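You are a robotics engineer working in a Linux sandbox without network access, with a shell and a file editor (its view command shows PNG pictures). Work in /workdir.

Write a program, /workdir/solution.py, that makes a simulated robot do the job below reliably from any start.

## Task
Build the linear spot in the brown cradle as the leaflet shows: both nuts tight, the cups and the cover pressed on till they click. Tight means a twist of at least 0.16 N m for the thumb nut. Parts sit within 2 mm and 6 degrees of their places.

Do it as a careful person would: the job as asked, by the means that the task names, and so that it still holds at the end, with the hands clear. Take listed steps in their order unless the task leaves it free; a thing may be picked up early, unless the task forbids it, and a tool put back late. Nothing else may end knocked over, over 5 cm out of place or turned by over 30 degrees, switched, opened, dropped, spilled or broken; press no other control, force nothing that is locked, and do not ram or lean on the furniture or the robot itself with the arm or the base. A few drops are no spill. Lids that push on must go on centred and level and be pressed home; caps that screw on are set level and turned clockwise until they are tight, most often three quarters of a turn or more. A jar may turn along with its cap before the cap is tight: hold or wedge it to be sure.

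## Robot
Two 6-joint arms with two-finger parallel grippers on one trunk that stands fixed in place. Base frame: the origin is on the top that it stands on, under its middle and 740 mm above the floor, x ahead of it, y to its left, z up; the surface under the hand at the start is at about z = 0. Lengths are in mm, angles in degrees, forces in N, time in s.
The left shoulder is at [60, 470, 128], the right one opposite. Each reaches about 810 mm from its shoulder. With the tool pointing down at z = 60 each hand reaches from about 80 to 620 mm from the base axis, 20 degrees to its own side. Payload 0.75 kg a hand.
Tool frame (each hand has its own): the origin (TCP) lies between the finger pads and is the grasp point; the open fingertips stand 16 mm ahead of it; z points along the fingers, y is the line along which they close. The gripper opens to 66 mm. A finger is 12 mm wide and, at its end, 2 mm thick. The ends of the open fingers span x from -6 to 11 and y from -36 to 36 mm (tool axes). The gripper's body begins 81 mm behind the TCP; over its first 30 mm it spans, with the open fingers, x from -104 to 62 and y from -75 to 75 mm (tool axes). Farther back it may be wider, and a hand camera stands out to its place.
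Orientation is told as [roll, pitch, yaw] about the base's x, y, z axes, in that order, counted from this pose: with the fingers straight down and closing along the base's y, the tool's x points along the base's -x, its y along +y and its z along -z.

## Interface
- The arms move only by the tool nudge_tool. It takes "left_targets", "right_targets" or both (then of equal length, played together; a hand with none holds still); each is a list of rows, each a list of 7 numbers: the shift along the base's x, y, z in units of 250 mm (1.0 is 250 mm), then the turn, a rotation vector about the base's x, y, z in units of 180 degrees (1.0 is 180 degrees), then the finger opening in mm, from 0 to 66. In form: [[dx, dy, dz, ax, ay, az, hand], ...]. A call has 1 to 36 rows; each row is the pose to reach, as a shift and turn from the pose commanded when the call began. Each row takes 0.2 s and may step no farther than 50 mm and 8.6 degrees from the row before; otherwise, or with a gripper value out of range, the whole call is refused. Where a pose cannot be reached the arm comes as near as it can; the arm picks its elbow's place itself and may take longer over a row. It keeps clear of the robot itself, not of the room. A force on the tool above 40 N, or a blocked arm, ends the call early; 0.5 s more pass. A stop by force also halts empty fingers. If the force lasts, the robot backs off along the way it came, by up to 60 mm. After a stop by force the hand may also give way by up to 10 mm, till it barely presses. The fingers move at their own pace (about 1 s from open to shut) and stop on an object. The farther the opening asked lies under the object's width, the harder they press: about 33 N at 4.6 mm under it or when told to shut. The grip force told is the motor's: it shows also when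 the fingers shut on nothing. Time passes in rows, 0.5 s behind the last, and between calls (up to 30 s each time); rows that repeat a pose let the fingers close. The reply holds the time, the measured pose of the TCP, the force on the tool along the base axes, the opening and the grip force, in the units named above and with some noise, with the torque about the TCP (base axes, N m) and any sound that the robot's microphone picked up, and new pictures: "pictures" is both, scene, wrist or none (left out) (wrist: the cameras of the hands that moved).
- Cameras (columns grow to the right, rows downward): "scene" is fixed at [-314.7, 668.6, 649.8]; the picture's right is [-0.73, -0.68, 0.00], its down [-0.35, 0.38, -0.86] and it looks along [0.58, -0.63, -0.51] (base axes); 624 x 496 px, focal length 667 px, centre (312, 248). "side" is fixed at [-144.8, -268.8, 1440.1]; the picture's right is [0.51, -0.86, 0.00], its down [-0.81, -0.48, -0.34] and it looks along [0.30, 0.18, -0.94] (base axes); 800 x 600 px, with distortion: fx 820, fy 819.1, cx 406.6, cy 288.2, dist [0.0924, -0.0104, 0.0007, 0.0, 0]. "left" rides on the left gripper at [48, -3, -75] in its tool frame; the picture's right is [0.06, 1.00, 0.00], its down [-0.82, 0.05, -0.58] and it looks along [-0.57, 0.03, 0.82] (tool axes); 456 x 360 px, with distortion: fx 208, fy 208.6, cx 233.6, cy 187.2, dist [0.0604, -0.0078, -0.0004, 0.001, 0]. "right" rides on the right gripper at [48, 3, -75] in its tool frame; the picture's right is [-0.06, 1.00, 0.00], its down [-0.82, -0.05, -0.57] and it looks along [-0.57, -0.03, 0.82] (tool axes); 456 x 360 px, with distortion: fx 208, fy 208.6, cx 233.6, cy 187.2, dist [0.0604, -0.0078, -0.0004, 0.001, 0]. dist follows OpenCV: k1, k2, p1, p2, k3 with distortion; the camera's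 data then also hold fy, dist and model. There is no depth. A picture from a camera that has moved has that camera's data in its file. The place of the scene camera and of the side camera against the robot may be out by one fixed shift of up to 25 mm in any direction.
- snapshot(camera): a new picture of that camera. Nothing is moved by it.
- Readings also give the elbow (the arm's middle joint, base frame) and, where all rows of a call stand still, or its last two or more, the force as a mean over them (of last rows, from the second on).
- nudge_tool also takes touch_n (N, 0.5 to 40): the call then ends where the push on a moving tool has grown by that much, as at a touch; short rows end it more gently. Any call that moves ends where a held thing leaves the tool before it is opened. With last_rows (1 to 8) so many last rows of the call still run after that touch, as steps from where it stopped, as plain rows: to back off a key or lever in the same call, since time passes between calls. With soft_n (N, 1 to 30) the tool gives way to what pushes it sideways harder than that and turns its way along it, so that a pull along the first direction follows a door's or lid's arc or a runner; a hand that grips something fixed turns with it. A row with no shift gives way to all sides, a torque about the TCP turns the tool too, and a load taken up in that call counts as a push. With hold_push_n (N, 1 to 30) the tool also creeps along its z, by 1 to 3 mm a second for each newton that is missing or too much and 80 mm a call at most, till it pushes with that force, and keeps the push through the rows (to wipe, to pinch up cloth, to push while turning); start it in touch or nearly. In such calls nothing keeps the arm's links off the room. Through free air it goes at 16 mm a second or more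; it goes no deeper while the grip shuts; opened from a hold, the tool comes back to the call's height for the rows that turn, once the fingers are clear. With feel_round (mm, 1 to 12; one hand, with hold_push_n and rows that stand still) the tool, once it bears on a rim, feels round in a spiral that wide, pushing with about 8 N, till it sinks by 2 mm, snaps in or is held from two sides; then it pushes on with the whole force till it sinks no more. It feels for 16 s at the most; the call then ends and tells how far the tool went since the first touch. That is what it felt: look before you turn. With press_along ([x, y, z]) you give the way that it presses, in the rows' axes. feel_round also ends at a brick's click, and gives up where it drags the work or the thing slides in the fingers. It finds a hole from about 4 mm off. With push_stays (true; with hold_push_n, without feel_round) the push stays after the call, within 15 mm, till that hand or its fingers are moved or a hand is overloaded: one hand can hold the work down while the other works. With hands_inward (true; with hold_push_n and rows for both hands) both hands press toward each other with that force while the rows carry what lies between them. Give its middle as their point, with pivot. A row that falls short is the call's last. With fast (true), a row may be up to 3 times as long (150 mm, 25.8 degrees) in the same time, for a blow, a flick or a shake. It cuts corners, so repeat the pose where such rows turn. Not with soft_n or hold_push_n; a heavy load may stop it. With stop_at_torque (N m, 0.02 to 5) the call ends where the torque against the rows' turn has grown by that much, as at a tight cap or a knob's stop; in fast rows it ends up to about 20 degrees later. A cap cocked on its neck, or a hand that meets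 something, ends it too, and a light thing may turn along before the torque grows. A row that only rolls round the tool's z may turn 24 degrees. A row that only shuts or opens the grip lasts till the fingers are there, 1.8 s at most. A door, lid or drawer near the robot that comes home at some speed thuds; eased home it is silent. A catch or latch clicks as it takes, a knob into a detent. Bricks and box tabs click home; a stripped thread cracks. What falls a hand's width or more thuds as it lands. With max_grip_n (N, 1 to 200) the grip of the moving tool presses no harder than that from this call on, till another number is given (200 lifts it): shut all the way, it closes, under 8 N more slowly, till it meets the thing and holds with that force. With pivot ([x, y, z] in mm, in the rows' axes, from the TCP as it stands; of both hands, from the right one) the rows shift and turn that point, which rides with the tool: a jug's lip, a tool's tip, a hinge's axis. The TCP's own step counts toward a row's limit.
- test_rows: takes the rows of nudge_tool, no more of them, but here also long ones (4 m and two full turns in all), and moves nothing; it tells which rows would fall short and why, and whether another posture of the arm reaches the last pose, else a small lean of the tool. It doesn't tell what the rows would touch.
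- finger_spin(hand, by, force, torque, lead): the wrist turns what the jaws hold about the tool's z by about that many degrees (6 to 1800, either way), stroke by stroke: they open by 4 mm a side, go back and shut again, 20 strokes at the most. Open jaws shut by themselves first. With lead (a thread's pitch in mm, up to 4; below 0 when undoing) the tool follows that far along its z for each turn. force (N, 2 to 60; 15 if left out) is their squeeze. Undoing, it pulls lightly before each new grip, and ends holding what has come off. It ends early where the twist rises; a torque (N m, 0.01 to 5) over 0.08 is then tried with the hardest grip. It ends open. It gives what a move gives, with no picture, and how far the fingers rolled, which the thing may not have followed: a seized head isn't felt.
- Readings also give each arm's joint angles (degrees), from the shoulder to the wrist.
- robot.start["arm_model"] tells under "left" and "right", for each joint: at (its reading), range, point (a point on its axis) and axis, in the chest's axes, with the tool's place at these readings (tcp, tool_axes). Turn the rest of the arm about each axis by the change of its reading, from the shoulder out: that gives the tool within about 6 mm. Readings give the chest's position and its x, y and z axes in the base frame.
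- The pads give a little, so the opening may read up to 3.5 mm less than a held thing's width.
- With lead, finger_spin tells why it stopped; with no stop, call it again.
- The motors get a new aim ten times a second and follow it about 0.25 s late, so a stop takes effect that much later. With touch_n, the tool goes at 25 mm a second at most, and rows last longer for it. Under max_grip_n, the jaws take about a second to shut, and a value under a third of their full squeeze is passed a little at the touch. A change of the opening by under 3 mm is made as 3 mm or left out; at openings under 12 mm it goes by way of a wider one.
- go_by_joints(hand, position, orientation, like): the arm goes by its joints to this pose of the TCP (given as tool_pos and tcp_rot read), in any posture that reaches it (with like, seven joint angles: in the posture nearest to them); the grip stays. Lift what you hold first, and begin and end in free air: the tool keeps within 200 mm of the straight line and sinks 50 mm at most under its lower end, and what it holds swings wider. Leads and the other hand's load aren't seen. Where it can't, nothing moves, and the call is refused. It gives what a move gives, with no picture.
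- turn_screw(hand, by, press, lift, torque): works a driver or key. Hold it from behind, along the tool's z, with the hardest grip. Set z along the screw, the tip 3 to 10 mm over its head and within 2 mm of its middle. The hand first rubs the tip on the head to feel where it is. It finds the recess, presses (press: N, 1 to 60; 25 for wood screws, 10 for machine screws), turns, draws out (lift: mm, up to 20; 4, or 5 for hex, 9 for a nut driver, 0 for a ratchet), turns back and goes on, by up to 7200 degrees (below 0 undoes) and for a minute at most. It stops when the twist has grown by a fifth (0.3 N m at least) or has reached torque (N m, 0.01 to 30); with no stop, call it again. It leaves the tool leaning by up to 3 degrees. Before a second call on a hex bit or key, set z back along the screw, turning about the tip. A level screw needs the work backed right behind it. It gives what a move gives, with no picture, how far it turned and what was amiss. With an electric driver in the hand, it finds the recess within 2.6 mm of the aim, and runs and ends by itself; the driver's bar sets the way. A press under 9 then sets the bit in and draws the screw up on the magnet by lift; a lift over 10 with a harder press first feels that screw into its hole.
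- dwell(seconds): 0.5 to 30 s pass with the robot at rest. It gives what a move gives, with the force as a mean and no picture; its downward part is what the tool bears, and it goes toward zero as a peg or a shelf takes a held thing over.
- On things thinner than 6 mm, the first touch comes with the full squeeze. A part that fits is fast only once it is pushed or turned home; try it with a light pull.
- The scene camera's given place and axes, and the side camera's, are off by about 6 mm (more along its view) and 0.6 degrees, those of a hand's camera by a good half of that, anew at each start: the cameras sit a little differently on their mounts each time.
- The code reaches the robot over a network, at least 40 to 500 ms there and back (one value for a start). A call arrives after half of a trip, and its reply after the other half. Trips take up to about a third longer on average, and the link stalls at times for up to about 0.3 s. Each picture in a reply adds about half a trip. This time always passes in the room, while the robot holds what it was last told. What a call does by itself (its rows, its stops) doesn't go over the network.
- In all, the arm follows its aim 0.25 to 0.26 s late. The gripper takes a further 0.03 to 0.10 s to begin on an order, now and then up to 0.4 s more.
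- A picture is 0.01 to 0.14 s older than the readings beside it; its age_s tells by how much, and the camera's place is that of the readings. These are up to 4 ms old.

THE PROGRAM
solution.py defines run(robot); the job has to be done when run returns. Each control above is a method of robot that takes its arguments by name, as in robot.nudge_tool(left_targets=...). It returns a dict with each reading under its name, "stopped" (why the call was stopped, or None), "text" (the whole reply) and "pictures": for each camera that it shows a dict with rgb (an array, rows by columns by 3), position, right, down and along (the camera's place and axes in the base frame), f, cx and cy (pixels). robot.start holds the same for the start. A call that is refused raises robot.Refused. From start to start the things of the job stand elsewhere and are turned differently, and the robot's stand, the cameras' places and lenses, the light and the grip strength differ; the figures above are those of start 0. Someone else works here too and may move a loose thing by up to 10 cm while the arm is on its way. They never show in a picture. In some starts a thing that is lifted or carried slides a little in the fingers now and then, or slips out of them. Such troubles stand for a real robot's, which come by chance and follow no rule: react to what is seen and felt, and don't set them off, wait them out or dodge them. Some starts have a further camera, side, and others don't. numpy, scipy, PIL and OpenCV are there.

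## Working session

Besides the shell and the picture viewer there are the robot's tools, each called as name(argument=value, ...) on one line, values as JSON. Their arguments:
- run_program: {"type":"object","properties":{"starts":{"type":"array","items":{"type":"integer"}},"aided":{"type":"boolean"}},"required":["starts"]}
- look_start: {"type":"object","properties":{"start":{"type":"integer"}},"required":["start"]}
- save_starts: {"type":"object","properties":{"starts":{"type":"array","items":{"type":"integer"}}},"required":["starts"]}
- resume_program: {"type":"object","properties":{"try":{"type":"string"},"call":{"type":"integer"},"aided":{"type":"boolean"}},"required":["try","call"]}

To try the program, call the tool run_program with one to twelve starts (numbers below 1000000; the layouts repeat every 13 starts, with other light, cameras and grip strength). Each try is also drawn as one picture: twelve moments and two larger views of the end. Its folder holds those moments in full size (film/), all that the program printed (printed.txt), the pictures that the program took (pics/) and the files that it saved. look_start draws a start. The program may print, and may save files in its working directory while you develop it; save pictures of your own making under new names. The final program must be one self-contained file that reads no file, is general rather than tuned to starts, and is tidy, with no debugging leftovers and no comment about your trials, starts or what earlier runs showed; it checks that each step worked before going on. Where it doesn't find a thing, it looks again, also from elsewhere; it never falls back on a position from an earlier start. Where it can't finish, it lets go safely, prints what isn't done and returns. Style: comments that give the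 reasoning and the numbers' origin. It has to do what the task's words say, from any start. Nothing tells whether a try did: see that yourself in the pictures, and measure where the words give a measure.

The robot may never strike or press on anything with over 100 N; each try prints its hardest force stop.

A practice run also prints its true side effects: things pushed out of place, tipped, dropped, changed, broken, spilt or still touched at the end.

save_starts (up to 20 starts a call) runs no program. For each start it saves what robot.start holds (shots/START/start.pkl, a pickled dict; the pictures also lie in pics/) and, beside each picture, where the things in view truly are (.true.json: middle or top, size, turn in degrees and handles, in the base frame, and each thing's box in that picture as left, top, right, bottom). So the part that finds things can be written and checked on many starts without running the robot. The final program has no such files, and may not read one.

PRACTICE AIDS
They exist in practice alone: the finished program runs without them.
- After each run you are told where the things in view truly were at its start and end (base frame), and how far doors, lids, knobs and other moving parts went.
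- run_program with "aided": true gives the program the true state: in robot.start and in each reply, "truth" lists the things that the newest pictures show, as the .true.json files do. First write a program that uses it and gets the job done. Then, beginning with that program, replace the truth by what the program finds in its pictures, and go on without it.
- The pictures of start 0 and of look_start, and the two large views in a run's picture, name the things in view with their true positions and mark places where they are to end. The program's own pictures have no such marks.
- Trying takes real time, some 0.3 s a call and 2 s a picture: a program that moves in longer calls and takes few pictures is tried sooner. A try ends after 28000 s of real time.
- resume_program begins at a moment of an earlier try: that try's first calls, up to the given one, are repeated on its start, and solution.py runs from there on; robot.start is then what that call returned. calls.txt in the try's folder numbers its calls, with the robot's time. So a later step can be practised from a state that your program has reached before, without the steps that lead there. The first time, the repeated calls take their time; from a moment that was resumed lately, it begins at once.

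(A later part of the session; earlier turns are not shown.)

```bash
cd /workdir/dev; cat src/f_motion.py src/g_find.py
```

```text
# --------------------------------------------------------------------------------------
# Moving an arm. All poses are true ones; they are turned into commands at the last moment.
# --------------------------------------------------------------------------------------
REACH = 588.0           # shoulder to wrist; the straight arm is 606 long
JOINT_LOW = np.array([-170, -100, 8, -170, 12, -170]) * DEG
JOINT_HIGH = np.array([170, 68, 170, 170, 122, 170]) * DEG
STIFFNESS = np.array([43, 250, 227, 37, 45, 20]) * 1000.0     # N mm for a radian of lead
WEIGHTS = (5.8, 3.3, 4.4)       # N that the motors leave uncarried at elbow, wrist and hand
BAND = np.array([0.25, 0.40, 0.28, 0.14, 0.11, 0.29]) * DEG
BAND_PER_SAG = np.array([0, 0.3, 0.2, 0, 0, 0])
MOST_LEAD = np.array([9, 9, 9, 0.8, 0.8, 1.5]) * DEG       # at the wrist, about 3 N sideways
APPROACH = 30.0         # the straight way down to a grasp, clear of a small part
SWAY = 1.7              # mm at the hand; just enough to break the wrist loose


def hand_pose(position, heading, tilt=0.0, roll=0.0):
    """Fingers down, the camera looking toward `heading`, the fingertips leaning that way by `tilt`."""
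    return shift(np.array(position, float)) @ turn('z', heading) @ turn('y', -tilt) @ turn('x', roll) @ FINGERS_DOWN


class Trouble(Exception):
    """A step did not work as planned."""


class Link:
    """The robot and its newest reply, which holds the readings of both arms."""

    def __init__(self, robot):
        self.robot, self.reply = robot, robot.start
        self.snaps = 0

    def call(self, name, **arguments):
        try:
            self.reply = getattr(self.robot, name)(**arguments)
        except self.robot.Refused as refusal:
            raise Trouble(str(refusal))
        self.snaps += 'snap' in (self.reply.get('heard') or '')
        return self.reply


class Arm(Kinematics):
    """Each joint is a spring between command and link, with dry friction. So a command is the
    wanted angle, plus the spring's stretch under gravity and any wanted push, plus the friction's
    dead band in the way of travel."""

    def __init__(self, link, side):
        super().__init__(side, link.reply)
        self.link = link
        self.aim = self.read_pose(link.reply)           # the commanded pose, in the readings' terms
        self.lost = True                                # is that pose only an estimate?
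        self.opening = 66.0
        self.held = self.hold = None                    # the part in the fingers, and its pose in the tool
        self.load = 0.0                                 # N, the weight of what the hand holds

    @property
    def angles(self):
        return self.read_angles(self.link.reply)

    @property
    def commanded(self):
        return self.angles_for(self.aim, False)

    @property
    def tool(self):
        return self.chain(self.angles)[-1]

    @property
    def width(self):
        return self.link.reply[self.side + '_grip_width']

    def holds(self):
        """The pads give, so the opening reads about 1 mm under the part's width."""
        return abs(self.width - SIZES[self.held.kind][1] + 1.0) < 5

    def held_balls(self):
        return moved(self.hold, outline_balls(self.held.kind))

    def stretch(self, angles, force, point=(0, 0, 0)):
        """How far the commands must lead for the hand to exert a force at a point (tool axes)."""
        frames = self.chain(angles)
        return force @ self.motions(frames, carry(frames[-1], point))[:3] / STIFFNESS

    def sag(self, angles):
        frames = self.chain(angles)
        places = (frames[2][:3, 3], frames[4][:3, 3], carry(frames[5], (-10, 0, -120)), frames[5][:3, 3])
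        torque = sum(weight * self.motions(frames, place)[2] * (np.arange(6) < joints)
                     for weight, place, joints in zip((*WEIGHTS, self.load), places, (2, 4, 6, 6)))
        return torque / STIFFNESS

    def rest(self, angles):
        """The command under which the arm stays where it is."""
        return angles + self.sag(angles)

    def band(self, angles):
        return BAND + BAND_PER_SAG * np.abs(self.sag(angles))

    def strain(self, tool, spare=0.0):
        """0 for an easy posture, more toward a straight arm or a joint's end, infinite beyond."""
        length = np.linalg.norm(carry(tool, (0, 0, -HAND)) - self.shoulder)
        if length > REACH - spare:
            return math.inf
        angles = self.angles_for(tool)
        room = np.minimum(angles - JOINT_LOW, JOINT_HIGH - angles) / DEG
        if room.min() < spare:
            return math.inf
        return (max(0.0, length - 540) / 25) ** 2 + (np.maximum(0, 1 - room / (15, 15, 15, 120, 12, 90)) ** 2).sum() * 3

    def raised(self, tool, height):
        """The pose lifted to at least that height, and drawn in as far as the reach demands."""
        tool = shift(0, 0, max(0.0, height - tool[2, 3])) @ tool
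        wrist = carry(tool, (0, 0, -HAND)) - self.shoulder
        excess = math.hypot(*wrist[:2]) - math.sqrt((REACH - 1) ** 2 - wrist[2] ** 2)
        return shift(-unit(wrist * (1, 1, 0)) * max(0.0, excess)) @ tool

    def polar(self, tool):
        """Azimuth, radius and height about the shoulder, lean, and roll. Blending these keeps a
        path within reach and the wrist's roll off its end stops."""
        x, y = tool[:2, 3] - self.shoulder[:2]
        azimuth = math.atan2(y, x)
        local = FINGERS_DOWN @ turn('z', -azimuth) @ tool
        lean = unit(np.cross(UP, local[:3, 2])) * math.acos(min(1.0, local[2, 2]))
        roll = yaw_of(inverse(from_twist(np.r_[0, 0, 0, lean])) @ local)
        return np.r_[azimuth, math.hypot(x, y), tool[2, 3], lean[:2], roll]

    def from_polar(self, polar):
        azimuth, radius, height, lean_x, lean_y, roll = polar
        return (lying(*self.shoulder[:2], azimuth, height) @ shift(radius) @ FINGERS_DOWN
                @ from_twist([0, 0, 0, lean_x, lean_y, 0]) @ turn('z', roll))

    def path(self, goal, start=None, step=28.0):
        """Poses for the rows to a goal, starting and ending gently."""
        a, b = self.polar(self.tool if start is None else start), self.polar(goal)
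        change = b - a
        length = math.hypot(change[0] * max(a[1], b[1]), change[1], change[2])
        swing = abs(change[5] - change[0]) + math.hypot(*change[3:5]) * 1.5
        count = max(1, math.ceil(max(length / step, swing / (6 * DEG))))
        part = np.arange(1, count + 1) / count
        return [self.from_polar(a + change * t) for t in part - 0.25 * np.sin(2 * math.pi * part) / (2 * math.pi)]

    def command(self, commands, opening=None, **options):
        """One call, with a row for each set of joint commands."""
        self.opening = self.opening if opening is None else float(np.clip(opening, 0, 66))
        aims = [self.chain(angles, False)[-1] for angles in commands] or [self.aim]
        rows = [[*difference(aim, self.aim) / np.repeat((250, math.pi), 3), self.opening] for aim in aims]
        options.setdefault('pictures', 'none')
        reply = self.link.call('nudge_tool', **{self.side + '_targets': np.array(rows).tolist()}, **options)
        self.aim = aims[-1]
        short = [name for name in reply if 'out of reach' in name]
        if reply['stopped'] or short:
            # A stop makes the measured pose the commanded one, under which the arm would sink.
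            self.lost = True
            if reply['stopped']:
                self.aim = self.read_pose(reply)
            raise Trouble(reply['stopped'] or short[0])
        return reply

    def reset(self, tool):
        """Rows are relative, and the command is not told. Only this move sets it outright."""
        aim = self.chain(self.rest(self.angles_for(tool)), False)[-1]
        orientation = Rotation.from_matrix((aim @ FINGERS_DOWN)[:3, :3]).as_euler('xyz', degrees=True)
        self.link.call('go_by_joints', hand=self.side, position=aim[:3, 3].tolist(), orientation=orientation.tolist())
        self.aim, self.lost = aim, False

    def follow(self, poses, opening=None, **options):
        """The arm trails by 0.25 s, so the last pose is held for two more rows. Then the lead is
        taken back, or the joints would creep on by it."""
        before, lead, commands = self.angles, np.zeros(6), []
        for pose in poses:
            angles = self.angles_for(pose)
            lead = np.clip(lead + 5 * (angles - before), -self.band(angles), self.band(angles))
            commands.append(self.rest(angles) + lead)
            before = angles
        commands += [commands[-1]] * 2 + [self.rest(before)]
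        while len(commands) > 36:
            self.command(commands[:30], opening)
            commands = commands[30:]
        return self.command(commands, opening, **options)

    def go(self, goal, opening=None, step=28.0, **options):
        return self.follow(self.path(goal, step=step), opening, **options)

    def look(self):
        """A row that stands still brings the joint readings with the picture; a snapshot does not."""
        return HandPicture(self, self.command([], pictures='wrist'))

    def grip(self, opening, **options):
        self.command([], opening, **options)
        return self.width

    def ease(self, commands, sway=0.0):
        """Blends into new commands. The wrist's joints stick, then jump by 1 to 2 mm at the hand;
        swayed in a shrinking spiral of so many mm they come to rest within 0.5 mm instead."""
        start = self.commanded
        count = max(4 if sway else 2, 1 + int(np.abs(commands - start).sum() / (3 * DEG)))
        rows = [start + (commands - start) * min(1, k / count) for k in range(1, max(count, 12 * bool(sway)) + 2)]
        for k, row in enumerate(rows[:12]):
            phase = (k + 0.5) * math.pi / 2
            row[3:] += np.array([math.sin(phase), math.cos(phase), math.cos(phase)]) * sway / HAND * (1 - k / 12)
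        return self.command(rows)

    def relax(self):
        """Takes all lead off the joints."""
        self.ease(self.rest(self.angles))

    def offset(self, goal, point):
        """What a point of the hand (tool axes) lacks to its goal once the shoulder has swung it to
        the goal's height (x, y and turn about z), and the wrist's turns that would make it up."""
        frames = self.chain(self.angles)
        here = frames[-1] @ shift(np.array(point, float))
        slopes = self.motions(frames, here[:3, 3])
        level = (np.eye(6) - np.outer(slopes[:, 1], np.eye(6)[2]) / slopes[2, 1])[[0, 1, 5]]
        gap = level @ difference(goal @ shift(np.array(point, float)), here)
        return gap, np.r_[0, 0, 0, np.linalg.solve(level @ slopes[:, 3:], gap)]

    def steered(self, goal, point):
        """The commands with the wrist's moved on toward the goal's line. The three big joints are
        too coarse for this, and are left as they stick."""
        rest = self.rest(self.angles)
        return rest + np.clip(self.commanded + 0.65 * self.offset(goal, point)[1] - rest, -MOST_LEAD, MOST_LEAD)

    def settle(self, goal, point, within=0.5, twist=1.0 * DEG):
        """Lines a point of the hand up over its goal. Gives the mm by which it is still off."""
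        for attempt in range(8):
            gap = self.offset(goal, point)[0]
            if np.hypot(*gap[:2]) < within and abs(gap[2]) < twist:
                break
            if np.hypot(*gap[:2]) > 3.0 and attempt < 2:
                self.go(shift(0, 0, max(6.0, self.tool[2, 3] - goal[2, 3])) @ goal, step=4)
            else:
                self.ease(self.steered(goal, point), SWAY)
        return np.hypot(*self.offset(goal, point)[0][:2])

    def lower(self, goal, point, height=0.0, force=4.0, sway=SWAY):
        """Lets a point of the hand down by the shoulder to so many mm over its goal, or till it is
        held up with about that force. Above the goal the wrist keeps it in line; below, guides do.
        Gives the height reached."""
        before = math.inf
        for _ in range(20):
            angles = self.angles
            frames = self.chain(angles)
            here = carry(frames[-1], point)
            over, lever = here[2] - carry(goal, point)[2], -self.motions(frames, here)[2, 1]
            rest, band = self.rest(angles)[1], self.band(angles)[1]
            lead, most = self.commanded[1] - rest, band + force * lever / STIFFNESS[1]
            if over < height + 0.6 or (lead > most - 0.05 * DEG and before - over < 0.3):
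                break
            commands = self.steered(goal, point) if over > 0 else self.commanded
            lead = max(lead, 0.2 * band) + (0.6 + 0.6 * (over - height)) / lever
            commands[1], before = rest + min(lead, most), over
            self.ease(commands, sway)
        # With its lead left on, the shoulder would creep on by 0.3 mm a second.
        self.ease(self.commanded - np.eye(6)[1] * lead)
        return carry(self.tool, point)[2] - carry(goal, point)[2]

    def roll(self, angle, step, **options):
        """Turns the last joint alone to an angle, by so much a row. Gives the torque against it."""
        start = self.commanded
        count = max(1, math.ceil(abs(angle - start[5]) / step))
        rows = [start + np.eye(6)[5] * (angle - start[5]) * k / count for k in range(1, count + 1)]
        return self.command(rows + rows[-1:] * 2, **options)[self.side + '_wrist_torque'][2]

    def push(self, point):
        """Loads the joints' springs just as a downward force at the point needs, so the hand does
        not lean sideways on the work, by 3 N more each time till something snaps. The friction
        takes about 4 N of it, and 40 N stop the robot."""
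        angles, start, snaps = self.angles, carry(self.tool, point), self.link.snaps
        rest, lead, before = self.rest(angles), self.stretch(angles, -UP, point), 0.0
        for force in range(12, 43, 3):
            self.command([rest + lead * part for part in np.r_[np.linspace(before, force, 2 + (force - int(before)) // 2)[1:], force]])
            before = force
            note('  pushed', force, carry(self.tool, point) - start, self.width, self.link.reply[self.side + '_wrist_force'])
            if self.link.snaps > snaps or np.linalg.norm(carry(self.tool, point) - start) > 9:
                break
        self.command([rest + lead * part for part in np.linspace(before, 0, 7)[1:]])

    def rise(self, height=APPROACH):
        """Straight up and out of the work, where a lost command can be set anew."""
        self.go(self.raised(self.tool, self.tool[2, 3] + height), step=8)
        if self.lost:
            self.reset(self.tool)


# --------------------------------------------------------------------------------------
# Finding things: colour proposes places in a view from above, the fit of the edges decides.
# --------------------------------------------------------------------------------------
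class TopView:
    CELL = 2.0

    def __init__(self, pictures, low=(-80, -660), high=(760, 660)):
        self.pictures = pictures
        self.grid = np.dstack(np.meshgrid(*map(np.arange, low, high, [self.CELL] * 2), indexing='ij'))

    def likeness(self, kind, height):
        """The pictures' mean on a level plane, with near and steep views counting most."""
        points = np.dstack([self.grid, np.full(self.grid.shape[:2], height)])
        total, weights = np.zeros(points.shape[:2]), np.full(points.shape[:2], 1e-4)
        for picture in self.pictures:
            near = np.linalg.norm(self.grid - picture.pose[:2, 3], axis=2) < 450
            if near.any():
                rows, columns = np.nonzero(near)
                window = np.s_[rows.min():rows.max() + 1, columns.min():columns.max() + 1]
                local = carry(inverse(picture.pose), points[window])
                pixels = picture.project(local)
                weight = picture.shows(pixels) * ((picture.pose[2, 3] - height) * 200 / (local ** 2).sum(2)) ** 2
                total[window] += weight * picture.sample(pixels, picture.likeness(kind))
                weights[window] += weight
        return (total / weights).astype(np.float32)

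    def peaks(self, image, length, width, count, is_round=False, allowed=True):
        """The best places for a patch that is filled, and empty for 8 mm around it."""
        half = int((math.hypot(length, width) / 2 + 12) / self.CELL)
        offsets = np.dstack(np.mgrid[-half:half + 1, -half:half + 1]) * self.CELL
        yaws = [0.0] if is_round else np.arange(0, 180, 3 if length > 100 else 15) * DEG
        best, best_yaw = np.full(image.shape, -1.0), np.zeros(image.shape)
        for yaw in yaws:
            local = np.abs(offsets @ turn('z', yaw)[:2, :2])
            out = np.linalg.norm(local, axis=2) - width / 2 if is_round else (local - (length / 2, width / 2)).max(2)
            inside, around = out < 0, (out > 2) & (out < 10)
            response = cv2.filter2D(image, -1, inside / inside.sum() - 0.8 * around / around.sum())
            best_yaw[response > best] = yaw
            best = np.maximum(best, response)
        best *= allowed
        found = []
        for _ in range(count):
            at = np.unravel_index(best.argmax(), best.shape)
            if best[at] > 0.08:
                found.append((float(best[at]), lying(*self.grid[at], best_yaw[at])))
            best[np.linalg.norm(self.grid - self.grid[at], axis=2) < max(18, 0.6 * width)] = 0
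        return found

    def cradle(self):
        """The plate's middle is 5 mm off the cradle's origin; its lettered side faces the robot."""
        for _, pose in self.peaks(self.likeness('cradle', PLATE_TOP), *SIZES['cradle'][:2], 1):
            return pose @ turn('z', math.pi * (pose[0, 1] > 0)) @ shift(0, -5)

    def leaflet(self):
        """Its lower edge is the only straight one of 420 mm with white behind and table before it."""
        white = cv2.morphologyEx(self.likeness('cover', LEAFLET_FOOT), cv2.MORPH_CLOSE, disc(4))
        offsets = np.dstack(np.mgrid[-50:51, -115:116]) * self.CELL
        found = []
        for yaw in np.arange(-20, 21, 2) * DEG:
            x, y = np.moveaxis(offsets @ turn('z', yaw)[:2, :2], 2, 0)
            inside = (np.abs(y) < 211) & (x > 0) & (x < 20)
            around = (np.abs(y) < 228) & (x > -16) & (x < 20) & ~inside
            response = cv2.filter2D(white, -1, inside / inside.sum() - around / around.sum())
            at = np.unravel_index(response.argmax(), response.shape)
            found.append((response[at], *self.grid[at], yaw))
        return lying(*max(found)[1:], LEAFLET_FOOT) @ turn('y', LEAFLET_LEAN)

    def parts(self, kind, count, known):
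        """Up to so many parts of a kind, outside the known solids. Flat ones may lie on the rails
        or, tilted, half on them."""
        length, width, height = SIZES[kind]
        found = []
        for level in (0.0, 14.0) if kind in FLAT else (0.0,):
            image = self.likeness(kind, level + height * (0.6 if kind == 'cup' else 1))
            for colour, pose in self.peaks(image, length, width, count + 8, kind in ROUND):
                if known.distance(carry(pose, (0, 0, level + height * 0.6))) > min(width, height) * 0.3:
                    thing = self.fitted(kind, shift(0, 0, level) @ pose, known)
                    found.append((thing.score * min(1.0, colour / 0.4) ** 0.5, thing))
        things = []
        for merit, thing in sorted(found, key=lambda entry: -entry[0]):
            if length > 100 and merit > 0.3 and not things:
                # Colour says little about the place along a long part.
                thing = max((self.fitted(kind, thing.pose @ shift(x), known) for x in range(-24, 25, 8)),
                            key=lambda other: other.score)
            apart = all(np.linalg.norm(thing.pose[:2, 3] - other.pose[:2, 3]) > 0.8 * width for other in things)
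            if apart and len(things) < count and merit > 0.3 and thing.score > 0.62:
                things.append(thing)
        return things

    def fitted(self, kind, guess, known):
        views = views_of(self.pictures, guess)
        doubt = spread((4, 4, 5), (2, 4, 2)) if SIZES[kind][0] > 100 else spread((4, 4, 2), (1, 1, 10))
        fit = Fit(views, SHAPES[kind], guess, doubt, (7, 4, 2.5, 1.5), known)
        pose = loop_outward(views, fit.pose) if kind == 'clip' else fit.pose
        return Thing(kind, pose, fit.score * min(1.0, fit.count / 30))


def views_of(pictures, pose, count=7):
    """The nearest pictures that show a place, each with its camera's pose."""
    shown = [picture for picture in pictures
             if picture.shows(picture.project(carry(inverse(picture.pose) @ pose, [(-10, 0, 5), (10, 0, 5)]))).any()]
    shown.sort(key=lambda picture: np.linalg.norm(picture.pose[:3, 3] - pose[:3, 3]))
    return [(picture, picture.pose) for picture in shown[:count]]


def loop_outward(views, pose):
    """A clip's body is the same both ways round. The wire shows as a line, dark or bright,
    against the table 2 mm to either side of it."""
    wires = np.array([[[(x, side * y, 2.0) for x in range(14, 31, 2)] for y in np.arange(3.5, 10.6, 0.5)] for side in (1, -1)])

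    def contrast(guess):
        lines = [0.0]
        for picture, camera in views:
            for wire in wires:
                pixels = picture.project(carry(inverse(camera) @ guess, wire))
                seen = picture.shows(pixels).all(0) & ~SHAPES['clip'].hides(wire[7] + UP * 2, (inverse(guess) @ camera)[:3, 3])
                if seen.sum() > 3:
                    across = picture.sample(pixels).mean(2)[:, seen].mean(1)
                    one, middle, two = across[:-8], across[4:-4], across[8:]
                    lines.append(np.maximum(np.minimum(one, two) - middle, middle - np.maximum(one, two)).max())
        return np.mean(lines)

    return max(pose, pose @ turn('z', math.pi), key=contrast)
```

```bash
cd /workdir/dev; cat src/h_plan.py; cat h0.py y1.py mk.sh
```

```text
# --------------------------------------------------------------------------------------
# Planning: what stands in the way, and how to reach, see and carry things past it.
# --------------------------------------------------------------------------------------
TIP = np.array([2.5, 0.0, 17.0])        # the middle of the fingers' ends, in the tool's axes
# The mast, and each arm's foot plate and column, as the pictures show them.
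ROBOT = Shape().solid(-55, 55, -55, 55, 0, 900, True)
for _y in (-470, 470):
    ROBOT.solid(-40, 160, _y - 100, _y + 100, 0, 22, True).solid(-20, 140, _y - 80, _y + 80, 0, 200, True)
# The height of the fingertips over a part's underside. They stay above what it is set on.
GRIP_HEIGHTS = {'sink': 14, 'bar': 0.8, 'strip': 0.0, 'carrier': 2, 'nut': 2.5, 'lens': 7.8, 'cup': 7, 'clip': 5, 'cover': 20}


def outline_balls(kind):
    """Points on a part's hull, for its way past other things."""
    length, width, height = SIZES[kind]
    ends = {'sink': (-135, 135), 'clip': (-6.4, 33)}.get(kind, (-length / 2, length / 2))
    along = np.linspace(*ends, 2 + int(length / 25))
    return np.array([(x, y, z, 0) for x in along for y in (-width / 2, width / 2) for z in (0, height)])


def turns_of(kind):
    """The turns that leave a part as it is."""
    return [turn('z', angle * DEG) for angle in range(0, 360, 15 if kind in ROUND else 360 if kind == 'clip' else 180)]


def grasps_of(thing, to_fit):
    """Tool poses in the part's frame, each with a cost. The pads stay upright; the tool leans only
    along them. Its tip's edge is level at 5 degrees. A nut to be fitted has to be on the roll axis."""
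    kind, height = thing.kind, GRIP_HEIGHTS[thing.kind]
    if kind == 'nut' and to_fit:
        return [(0.0, hand_pose((0, 0, height + TIP[2]), 0.0))]
    if kind in ('bar', 'strip') and thing.pose[2, 3] > 5:
        height = -2.0
    offsets = (0, -15, 15, -30, 30) if SIZES[kind][0] > 100 else (0,)
    return [(abs(tilt - 5) / 12 + (offset / (12 if kind in ('sink', 'bar') else 20)) ** 2,
             shift(offset, 0, height + 0.07 * abs(tilt - 5)) @ hand_pose((0, 0, 0), heading, tilt * DEG) @ shift(-TIP))
            for tilt in (-19, -11, -3, 5, 13, 21, 29) for offset in offsets
            for heading in ((0.0, math.pi) if kind == 'clip' else (0.0,))]


class Transfer:
    """One arm's way to take a part from one pose to another without letting go."""

    def __init__(self, cost, arm, grasp, source, goal, gap):
        self.cost, self.arm, self.grasp, self.source, self.goal, self.gap = cost, arm, grasp, source, goal, gap


class Room:
    def __init__(self, arms):
        self.arms = arms
        self.fixed, self.built, self.loose = [], [], []

    def things(self, without=None):
        return [thing for thing in self.fixed + self.built + self.loose if thing is not without]

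    def solids(self, without=None):
        shape = gather(self.things(without)).join(ROBOT, weight=0)
        for cradle in self.fixed[:1]:
            shape.join(Shape().solid(-145, 145, -40, 50, 0, PLATE_TOP), cradle.pose, 0)
        return shape

    @staticmethod
    def clearance(solids, poses, balls, others=None):
        """For each tool pose, the least gap from its balls to the solids and to the other balls."""
        poses = np.array(poses)
        centres = np.einsum('nij,mj->nmi', poses[:, :3, :3], balls[:, :3]) + poses[:, None, :3, 3]
        gaps = solids.distance(centres)
        for *centre, radius in () if others is None else others:
            gaps = np.minimum(gaps, np.linalg.norm(centres - centre, axis=2) - radius - 15)
        return (gaps - balls[:, 3]).min(1)

    @staticmethod
    def balls_of(arm):
        frames = arm.chain(arm.angles)
        balls = hand_balls(arm.opening) if arm.held is None else np.vstack([hand_balls(arm.width), arm.held_balls()])
        return np.vstack([moved(frames[-1], balls), arm_balls(frames)[3:]])

    def best_turns(self, arm, thing, grasps, pose, gaps, rise):
        """For each grasp, the cheapest of the part's equal turns at a pose: cost, pose, finger gap."""
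        solids = self.solids(thing)
        options = [(index, pose @ spin) for index in range(len(grasps)) for spin in turns_of(thing.kind)]
        strains = [max(arm.strain(shift(0, 0, z) @ at @ grasps[index][1], 2) for z in (0, rise)) for index, at in options]
        options = [(strain, *option) for strain, option in zip(strains, options) if strain < math.inf]
        best = [(math.inf, None, 0)] * len(grasps)
        for gap in gaps if options else ():
            tools = [at @ grasps[index][1] for _, index, at in options]
            balls = hand_balls(SIZES[thing.kind][1] + 2 * gap)
            fingers = self.clearance(solids, tools, balls[balls[:, 3] == 0])
            body = self.clearance(solids, tools, balls[balls[:, 3] > 0])
            for (strain, index, at), finger, bulk in zip(options, fingers, body):
                cost = strain + (gaps[0] - gap) / 3 + max(0, 7 - finger) ** 2 / 10 + max(0, 25 - bulk) ** 2 / 50
                if finger > -1.0 and bulk > 6 and cost < best[index][0]:
                    best[index] = (cost, at, gap)
        return best

    def transfers(self, things, goals, rise, to_fit=True):
        """The cheapest direct transfer, or None, for each part (rows) and goal (columns)."""
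        table = [[None] * len(goals) for _ in things]
        for arm in self.arms:
            grasps = grasps_of(things[0], to_fit)
            places = [self.best_turns(arm, things[0], grasps, goal, (3.0,), rise) for goal in goals]
            for row, thing in zip(table, things):
                picks = self.best_turns(arm, thing, grasps, thing.pose, (9.0, 6.0, 3.5), APPROACH)
                for column, place in enumerate(places):
                    for (extra, grasp), (pick_cost, source, gap), (cost, goal, _) in zip(grasps, picks, place):
                        cost = extra + pick_cost + 1.5 * cost
                        if cost < (row[column].cost if row[column] else math.inf):
                            row[column] = Transfer(cost, arm, grasp, source, goal, gap)
        return table

    def free_spots(self, thing):
        """Places on the table with room round the part, nearest first to both shoulders."""
        solids, outline = self.solids(thing), outline_balls(thing.kind) + (0, 0, 0, 0)
        spots = [lying(x, y, yaw * DEG) for x in range(100, 480, 15) for y in range(-450, 451, 15)
                 for yaw in ((0,) if thing.kind in ROUND else range(0, 360, 45))]
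        gaps = self.clearance(solids, spots, outline)
        costs = [max(np.linalg.norm(spot[:2, 3] - arm.shoulder[:2]) for arm in self.arms) + 6 * max(0, 35 - gap)
                 for spot, gap in zip(spots, gaps)]
        return [spots[index] for index in np.argsort(costs) if gaps[index] > 15]

    def detour(self, thing, goal, rise):
        """A transfer to a place on the table from which a direct one is possible."""
        tried = []
        for spot in self.free_spots(thing):
            if len(tried) < 40 and all(np.abs(spot - other).max() > 0.1 and (
                    np.linalg.norm(spot[:2, 3] - other[:2, 3]) > 40 or abs(wrap(yaw_of(spot) - yaw_of(other))) > 0.1) for other in tried):
                tried.append(spot)
        there = self.transfers([thing], tried, APPROACH, False)[0]
        onward = self.transfers([Thing(thing.kind, spot) for spot in tried], [goal], rise)
        options = [(first.cost + second.cost, index) for index, (first, (second,)) in enumerate(zip(there, onward)) if first and second]
        if not options:
            raise Trouble('neither arm can bring the %s to its place' % thing.kind)
        return there[min(options)[1]]

    def route(self, arm, goal, opening):
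        """Poses from where the hand is to a goal: up, across and down. The way is as low as the
        things allow, so that what slips out does not fall far, but it clears a loose part that
        was moved unseen."""
        balls = hand_balls(max(opening, arm.width))
        if arm.held is not None:
            balls = np.vstack([hand_balls(arm.width), arm.held_balls()])
        solids, others, start = self.solids(arm.held), self.balls_of(arm.other), arm.tool
        ends = self.clearance(solids, [start, goal], balls, others)
        depth = start[2, 3] - moved(start, balls)[:, 2].min()
        best = (-math.inf, None)
        for height in (45, 70, 95, 125, 160, 200):
            up, over = arm.raised(start, height + depth), arm.raised(goal, height + depth)
            middle = (arm.polar(up) + arm.polar(over)) / 2
            for radius in (None, 400, 300):
                stops = [up, over] if radius is None else [up, arm.from_polar(np.r_[middle[0], radius, middle[2:]]), over]
                across = [pose for a, b in zip(stops, stops[1:]) for pose in arm.path(b, a, 12)]
                legs = (arm.path(up, start, 12), across, arm.path(goal, over, 12))
                if any(arm.strain(pose, -3) == math.inf for leg in legs for pose in leg[::2]):
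                    continue
                needed = (min(10, ends[0] - 2), min(10, ends.max()), min(10, ends[1] - 2))
                margin = min(self.clearance(solids, leg, balls, others).min() - need for leg, need in zip(legs, needed))
                if margin > best[0]:
                    stops = [start, *stops, goal]
                    best = (margin, [pose for a, b in zip(stops, stops[1:]) if np.abs(a - b).max() > 0.01
                                     for pose in arm.path(b, a)])
                if margin >= 0:
                    return best[1]
        if best[0] < -6:
            raise Trouble('no free way for the %s arm' % arm.side)
        return best[1]

    def viewpoint(self, arm, target, ways, distance, others=None, seed=0):
        """A tool pose from which the camera sees a point, clear of its own fingers and the other
        hand, as nearly as can be from one of the given directions and at the given distance."""
        others = self.balls_of(arm.other) if others is None else others
        random, options = np.random.default_rng(seed), []
        for _ in range(2500):
            way = unit(ways[random.integers(len(ways))])
            toward = unit(way + random.normal(0, 0.25, 3))
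            away = distance * random.uniform(0.9, 1.5)
            tilt, swing = random.uniform(-15, 45) * DEG, random.uniform(-math.pi, math.pi)
            tool = hand_pose((0, 0, 0), swing, tilt)
            camera = tool @ arm.camera_on_tool()
            x, y, z = -toward @ camera[:3, :3]
            # The part of the picture above the fingers, with a margin for the target's size.
            if z > 0 and abs(x / z) < 0.6 and -0.6 < y / z < -0.28:
                tool[:3, 3] = target + toward * away - camera[:3, 3]
                sight = target + toward * np.linspace(25, away, 12)[:, None]
                hidden = (np.linalg.norm(sight[:, None] - others[:, :3], axis=2) < others[:, 3] + 6).any()
                cost = arm.strain(tool, 3) / 3 + 12 * (1 - way @ toward) + 4 * (away / distance - 1) + abs(x / z)
                if tool[2, 3] > 62 and cost < math.inf and not hidden:
                    options.append((cost, tool))
        options.sort(key=lambda option: option[0])
        gaps = self.clearance(self.solids(), [tool for _, tool in options], hand_balls(66), others) if options else ()
        return next((tool for (_, tool), gap in zip(options, gaps) if gap > 14), None)
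import sys; sys.path.insert(0,'/workdir/dev')
import importlib, shutil, os, time
shutil.copy('/workdir/dev/sol.py','sol.py');sys.path.insert(0,os.getcwd())
from sol import *
from rec import *
real=sys.stdout;sys.stdout = open('out.txt', 'w', buffering=1)
def drive(R,job,fresh,last='cover',limit=3):
  advance=Job.advance;t0=time.time();fails={}
  class Enough(Exception):pass
  def adv(self,kind):
    R.tag=kind;R.keep(str(R.n),job)
    try:advance(self,kind)
    except Trouble:
      fails[kind]=fails.get(kind,0)+1
      if fails[kind]>limit:print(traceback.format_exc());raise Enough()
      raise
    finally:print('   real',round(time.time()-t0),'cpu',round(time.process_time()))
  Job.advance=adv
  try:
    if fresh:job.survey()
    else:
      for t in job.room.things():t.shape=SHAPES[t.kind]
    for kind in STEPS:
      if job.goals(kind):job.finish(kind)
      if kind==last:break
    R.keep('end',job)
    for arm in job.arms:job.park(arm)
  except Exception: print(traceback.format_exc())
  finally:
    R.save();print('built',len(job.room.built),'troubles',fails,'t',round(job.link.reply['t']),'real',round(time.time()-t0),file=real)
def run(robot):
  R=Rec(robot);job=Job(R);drive(R,job,True)
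#!/bin/bash
cd /workdir/dev; cat src/[a-z]_*.py > sol.py; [ -n "$1" ] && cat h0.py $1 > ../solution.py; python -m pyflakes sol.py 2>/dev/null; true
```

```bash
cd /workdir/dev; sed -n 1,270p src/i_job.py
```

```text
# --------------------------------------------------------------------------------------
# The job.
# --------------------------------------------------------------------------------------
# In the leaflet's order. `places` run along the cradle. The rest are heights of the underside: when
# seated; at the gates, where the part meets something that it has to pass; and where it is let go.
Step = collections.namedtuple('Step', 'places seat gates let_go')
STEPS = {'sink': Step((0,), 10.0, (18.0,), 8.5), 'bar': Step((0,), 40.0, (64.0,), 39.0),
         'strip': Step((0,), 44.0, (64.0,), 43.0), 'carrier': Step((0,), 45.6, (64.0,), 44.6),
         'nut': Step(STUDS, 53.6, (64.0,), 56.6), 'lens': Step(CELLS, 47.6, (53.6,), 48.6),
         'cup': Step(CELLS, 53.6, (62.6,), 59.0), 'clip': Step(TABS, 25.0, (39.5,), 25.0),
         'cover': Step((0,), 36.3, (68.0, 54.0, 40.0), 36.0)}
LOADS = {'sink': 3.0, 'bar': 2.0, 'carrier': 0.4, 'cover': 0.6}         # N, from the arm's sag
HOVER = 6.0
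# Radius about the shoulder, tilt and azimuths whose pictures cover an arm's half of the table.
SURVEY = ((235, 0, (15, -35, -85)), (390, 0, (-75, -35, 5)), (470, 15, (-5, -35, -65)))
CAMERA_DOUBT = spread(0.4, 0.12)                            # what calibration leaves
STACK_DOUBT = spread((0.8, 0.8, 0.05), (0.02, 0.02, 0.3))   # the play in the cradle


def note(*words):
    print(*words)


def gap_of(a, b):
    twist = to_twist(inverse(b) @ a)
    return np.r_[twist[:3], twist[3:] / DEG]


def is_long(kind):
    return SIZES[kind][0] > 100


def levelled(pose, height):
    return lying(*pose[:2, 3], yaw_of(pose), height)


class Job:
    def __init__(self, robot):
        self.link = Link(robot)
        self.arms = [Arm(self.link, side) for side in ('left', 'right')]
        self.arms[0].other, self.arms[1].other = self.arms[::-1]
        self.room = Room(self.arms)
        self.source = None              # where the part in hand was taken from
        self.pending = None             # the part that is set on but not yet fast, and its place
        self.last_seen = {}             # kind: where a part went missing
        self.searches = 0

    @property
    def cradle(self):
        return self.room.fixed[0].pose

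    # ---- Moving about ----
    @staticmethod
    def parking(arm):
        return arm.from_polar([0, 250, 190, 0, 0, 0])

    def travel(self, arm, goal, opening=None):
        if arm.lost:
            arm.rise()
        arm.follow(self.room.route(arm, goal, opening or arm.opening), opening)

    def park(self, arm):
        if np.linalg.norm(arm.tool[:3, 3] - self.parking(arm)[:3, 3]) > 20:
            self.travel(arm, self.parking(arm))

    # ---- Looking ----
    def sweep(self, arm, swing=0.0):
        """At 200 mm the hand passes over everything, the leaflet included."""
        pictures = []
        for radius, tilt, azimuths in SURVEY:
            for azimuth in (np.array(azimuths) + swing) * DEG * arm.sign:
                place = arm.shoulder[:2] + radius * np.array([math.cos(azimuth), math.sin(azimuth)])
                self.travel(arm, hand_pose((*place, 200), azimuth, tilt * DEG), 66)
                pictures.append(arm.look())
        self.park(arm)
        return pictures

    def study_cradle(self, arm, seed):
        """Pictures of the cradle with the wrist bent many ways, which tells its joints' errors apart."""
        random, poses, solids = np.random.default_rng(seed), [], self.room.solids()
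        for _ in range(3000):
            tool = hand_pose((0, 0, 0), -arm.sign * random.uniform(-50, 170) * DEG,
                             random.uniform(-10, 35) * DEG, random.uniform(-20, 20) * DEG)
            target = carry(self.cradle, (arm.sign * np.sign(self.cradle[1, 0]) * random.uniform(0, 100), 15, PLATE_TOP))
            tool[:3, 3] = target - carry(tool @ arm.mount, unit((0, -0.35, 1)) * random.uniform(160, 240))
            # Uncalibrated, the hand may be 25 mm off, and the tallest part has 54.
            if (len(poses) < 10 and tool[2, 3] > 95 and arm.strain(tool, 6) < math.inf
                    and self.room.clearance(solids, [tool], hand_balls(66))[0] > 50):
                poses.append(tool)
        pictures = []
        for tool in sorted(poses, key=lambda pose: arm.polar(pose)[5]):
            self.travel(arm, tool)
            pictures.append(arm.look())
        self.park(arm)
        return pictures

    def take_stock(self, pictures):
        """The distinct kinds go first and rule out their places for the others."""
        top, self.room.loose = TopView(pictures), []
        for kind in ('strip', 'bar', 'cover', 'carrier', 'sink', 'nut', 'clip', 'cup', 'lens'):
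            if self.goals(kind):
                self.room.loose += top.parts(kind, len(self.goals(kind)), self.room.solids())
        note('stock', [(thing.kind, round(thing.score, 2), *map(round, thing.pose[:3, 3])) for thing in self.room.loose], len(self.room.loose))

    def survey(self):
        for arm in self.arms:
            arm.reset(self.parking(arm))
        pictures = []
        for arm in self.arms:
            own = self.sweep(arm)
            arm.table_colour = np.median([np.median(picture.rgb[picture.clear], 0) for picture in own], 0)
            pictures += own
        top = TopView(pictures)
        cradle, leaflet = Thing('cradle', top.cradle()), Thing('leaflet', top.leaflet())
        self.room.fixed = [cradle, leaflet]
        for seed, arm in enumerate(self.arms):
            pictures += self.study_cradle(arm, seed)
        score = calibrate(self.arms, pictures, cradle)
        leaflet.pose = Fit(views_of(pictures, leaflet.pose, 20), leaflet.shape, TopView(pictures).leaflet(),
                           spread(5, 2), (7, 4, 2)).pose
        rails = Thing('rails', cradle.pose)
        self.room.fixed.append(rails)
        self.take_stock(pictures)
        # The parts that lie flat on the table spread the calibration over all of it.
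        sightings = [(picture, cradle, cradle.shape) for picture in pictures]
        for thing in self.room.loose:
            if thing.kind not in ('bar', 'strip', 'sink') and abs(thing.pose[2, 3]) < 6:
                thing.pose = levelled(thing.pose, 0.0)
                sightings += [(picture, thing, thing.shape) for picture, _ in views_of(pictures, thing.pose)]
        score = min(score, adjust(self.arms, sightings, (4, 2.5, 1.5, 1.5)))
        note('calibration', round(score, 2), cradle.pose[:2, 3], yaw_of(cradle.pose) / DEG)
        rails.pose = cradle.pose
        for thing in self.room.loose:
            thing.pose = Fit(views_of(pictures, thing.pose), thing.shape, thing.pose, spread(2, 1), (3, 1.5, 1.5)).pose

    def lose(self, thing):
        self.room.loose.remove(thing)
        self.last_seen[thing.kind] = thing.pose[:3, 3] * (1, 1, 0)

    def search(self, kind):
        """Looks for a part from three sides round where it went missing; else over the whole table."""
        self.searches += 1
        if kind in self.last_seen:
            place, pictures = self.last_seen.pop(kind), []
            arm = min(self.arms, key=lambda arm: np.linalg.norm(arm.shoulder - place))
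            self.park(arm.other)
            inward = lying(0, 0, math.atan2(*(arm.shoulder - place)[1::-1]))
            for way in ((0.5, -0.5, 1), (0.3, 0, 1), (0.5, 0.5, 1)):
                tool = self.room.viewpoint(arm, place, [carry(inward, way)], 240, seed=self.searches)
                if tool is not None:
                    self.travel(arm, tool, 66)
                    pictures.append(arm.look())
            found = TopView(pictures, place[:2] - 190, place[:2] + 190).parts(kind, 1, self.room.solids())
            note('  found', [(round(thing.score, 2), thing.pose[:3, 3]) for thing in found], 'near', place)
            self.room.loose += found
            if found:
                return
        for arm in self.arms:
            self.park(arm)
        self.take_stock([picture for arm in self.arms for picture in self.sweep(arm, (12, -12, 0)[self.searches % 3])])
        if not any(thing.kind == kind for thing in self.room.loose):
            raise Trouble('no %s is to be seen' % kind)

    def aligned(self, views, things, near, doubt):
        """The rigid motion that brings some things to where the views show them."""
        frame = shift(near)
        shape = Shape().join(gather(things, 1.0), inverse(frame))
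        cover = gather([thing for thing in self.room.things() if thing not in things])
        fit = Fit(views, shape, frame, doubt, (1.5 + 3 * doubt[0, 0] ** 0.5, 1.5, 1.5), cover)
        note('    aligned', [thing.kind for thing in things][:1], gap_of(fit.pose, frame), round(fit.score, 2), round(fit.count))
        return fit.pose @ inverse(frame)

    def steadied(self, picture, near, on_stack=True):
        """A view whose camera pose is corrected by where it shows the cradle and what is built on it."""
        camera = picture.pose
        for things, doubt in ((self.room.fixed[:1], CAMERA_DOUBT), (self.room.built * on_stack, STACK_DOUBT)):
            if things:
                camera = inverse(self.aligned([(picture, camera)], things, near, doubt)) @ camera
        return picture, camera

    def follow_stack(self, pictures, near):
        """The assembly can slide in the cradle, and the carrier on the studs."""
        views = [self.steadied(picture, near, False) for picture in pictures]
        upper = [thing for thing in self.room.built if thing.kind in ('carrier', 'lens', 'cup')]
        for things, doubt in ((self.room.built, 2 * STACK_DOUBT), (upper, STACK_DOUBT / 4)):
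            if things:
                motion = self.aligned(views, things, near, doubt)
                for thing in things:
                    thing.pose = levelled(motion @ thing.pose, thing.pose[2, 3])

    # ---- Taking ----
    def take(self, thing, transfer):
        arm, width = transfer.arm, SIZES[thing.kind][1]
        thing.pose = transfer.source
        self.park(arm.other)
        self.travel(arm, shift(0, 0, APPROACH) @ thing.pose @ transfer.grasp, min(66, width + 30))
        self.refit(thing, arm.look(), spread((1.5, 1.5, 0.5), (0.5, 0.5, 2)))
        arm.grip(width + 2 * transfer.gap)
        arm.go(shift(0, 0, 6) @ thing.pose @ transfer.grasp, step=10)
        self.refit(thing, arm.look(), spread((0.7, 0.7, 0.4), (0.4, 0.4, 1)))
        tool = thing.pose @ transfer.grasp
        arm.settle(tool, TIP, 1.0, 2 * DEG)
        # For the thinnest parts the fingertips have to be right on the table.
        short = arm.lower(tool, TIP, -1.5 * (carry(tool, TIP)[2] < 1.2), 2.0)
        arm.relax()
        note('  at grasp', gap_of(arm.tool, tool))
        if short > 4 or abs(arm.grip(0) - width + 1.0) > 3.2:
            self.lose(thing)
            raise Trouble('the fingers did not close on the ' + thing.kind)
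        arm.held, arm.hold, arm.load = thing, inverse(arm.tool) @ thing.pose, LOADS.get(thing.kind, 0.1)
        self.source = thing.pose
        self.in_hand(arm, spread((0.5, 2, 0.5), (1, 0.5, 2)))
        arm.rise()
        self.in_hand(arm, spread(0.7, 1))

    def refit(self, thing, picture, doubt):
        guesses = [thing.pose @ shift(x, y) for x in (0, -4, 4) for y in (0, -4, 4)]
        fit = best_fit([(picture, picture.pose)], thing.shape, guesses, doubt, gather(self.room.things(thing)))
        note('  refit', thing.kind, gap_of(fit.pose, thing.pose), round(fit.score, 2), round(fit.count))
        if fit.score < 0.55:
            self.lose(thing)
            raise Trouble('the %s is not where it was' % thing.kind)
        thing.pose = fit.pose

    def in_hand(self, arm, doubt):
        """Finds the part in the fingers. It can have slid along the pads, or turned between them."""
        picture = arm.look()
        slips = sorted(itertools.product((0, -5, 5), (0, 4, 8), (0, -4, 4, -9, 9, -15, 15)), key=np.linalg.norm)
        guesses = [shift(x, 0, z + 12) @ turn('y', pitch * DEG) @ shift(0, 0, -12) @ arm.hold for x, z, pitch in slips]
        fit = best_fit([(picture, arm.camera_on_tool())], arm.held.shape, guesses, doubt)
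        note('  in hand', gap_of(fit.pose, arm.hold), round(fit.score, 2), round(fit.count), arm.width)
        if fit.score < 0.5 or not arm.holds():
            raise Trouble('the %s has slipped' % arm.held.kind)
        arm.hold, arm.held.pose = fit.pose, picture.tool @ fit.pose

    # ---- Setting on ----
    def watch(self, arm, goal, height):
        """The own camera sees little beside a long part, and judges its pitch poorly. So the other
        one comes to where it sees the part's end from the side and from above."""
        watcher, across = arm.other, self.cradle[:3, 1]
        target = carry(levelled(goal, height), (95 * np.sign(goal[1, 0]) * watcher.sign, 0, SIZES[arm.held.kind][2] / 2))
        others = np.vstack([self.room.balls_of(arm) + (0, 0, z, 0) for z in (goal[2, 3] - height, 0, APPROACH)])
        tool = self.room.viewpoint(watcher, target, (across + UP, -across + UP), 135, others)
        if tool is None:
            return [arm]
        self.travel(watcher, tool, 66)
        return [watcher, arm]

    def measure(self, arm, goal, doubt, lookers):
        """Finds the held part against the assembly, and so how the hand in effect holds it."""
        thing, pictures = arm.held, [looker.look() for looker in lookers]
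        thing.pose = pictures[-1].tool @ arm.hold
        views = [self.steadied(picture, goal[:3, 3]) for picture in pictures]
        fit = Fit(views, thing.shape, thing.pose, doubt, (5, 3, 1.5, 1.5), gather(self.room.things(thing)))
        note('  measured', gap_of(fit.pose, thing.pose), round(fit.score, 2), 'off', gap_of(fit.pose, goal))
        if fit.score < 0.7:
            return self.in_hand(arm, spread(1, 1.5))
        thing.pose, arm.hold = fit.pose, inverse(pictures[-1].tool) @ fit.pose

    def line_up(self, arm, gate, lookers):
        """Leaves the part hovering so that the shoulder lowers it straight through a gate."""
        twist = (0.25 if is_long(arm.held.kind) else 1.5) * DEG
        arm.go(shift(0, 0, HOVER) @ gate @ inverse(arm.hold), step=6)
        for doubt, within in ((spread((2.5, 1, 1), 1), 0.9), (spread(0.4, 0.4), 0.45)):
            self.measure(arm, gate, doubt, lookers)
            arm.settle(gate @ inverse(arm.hold), arm.hold[:3, 3], within, twist)
            note('  settled', self.link.robot.n, arm.offset(gate @ inverse(arm.hold), arm.hold[:3, 3])[0] / (1, 1, DEG))
```

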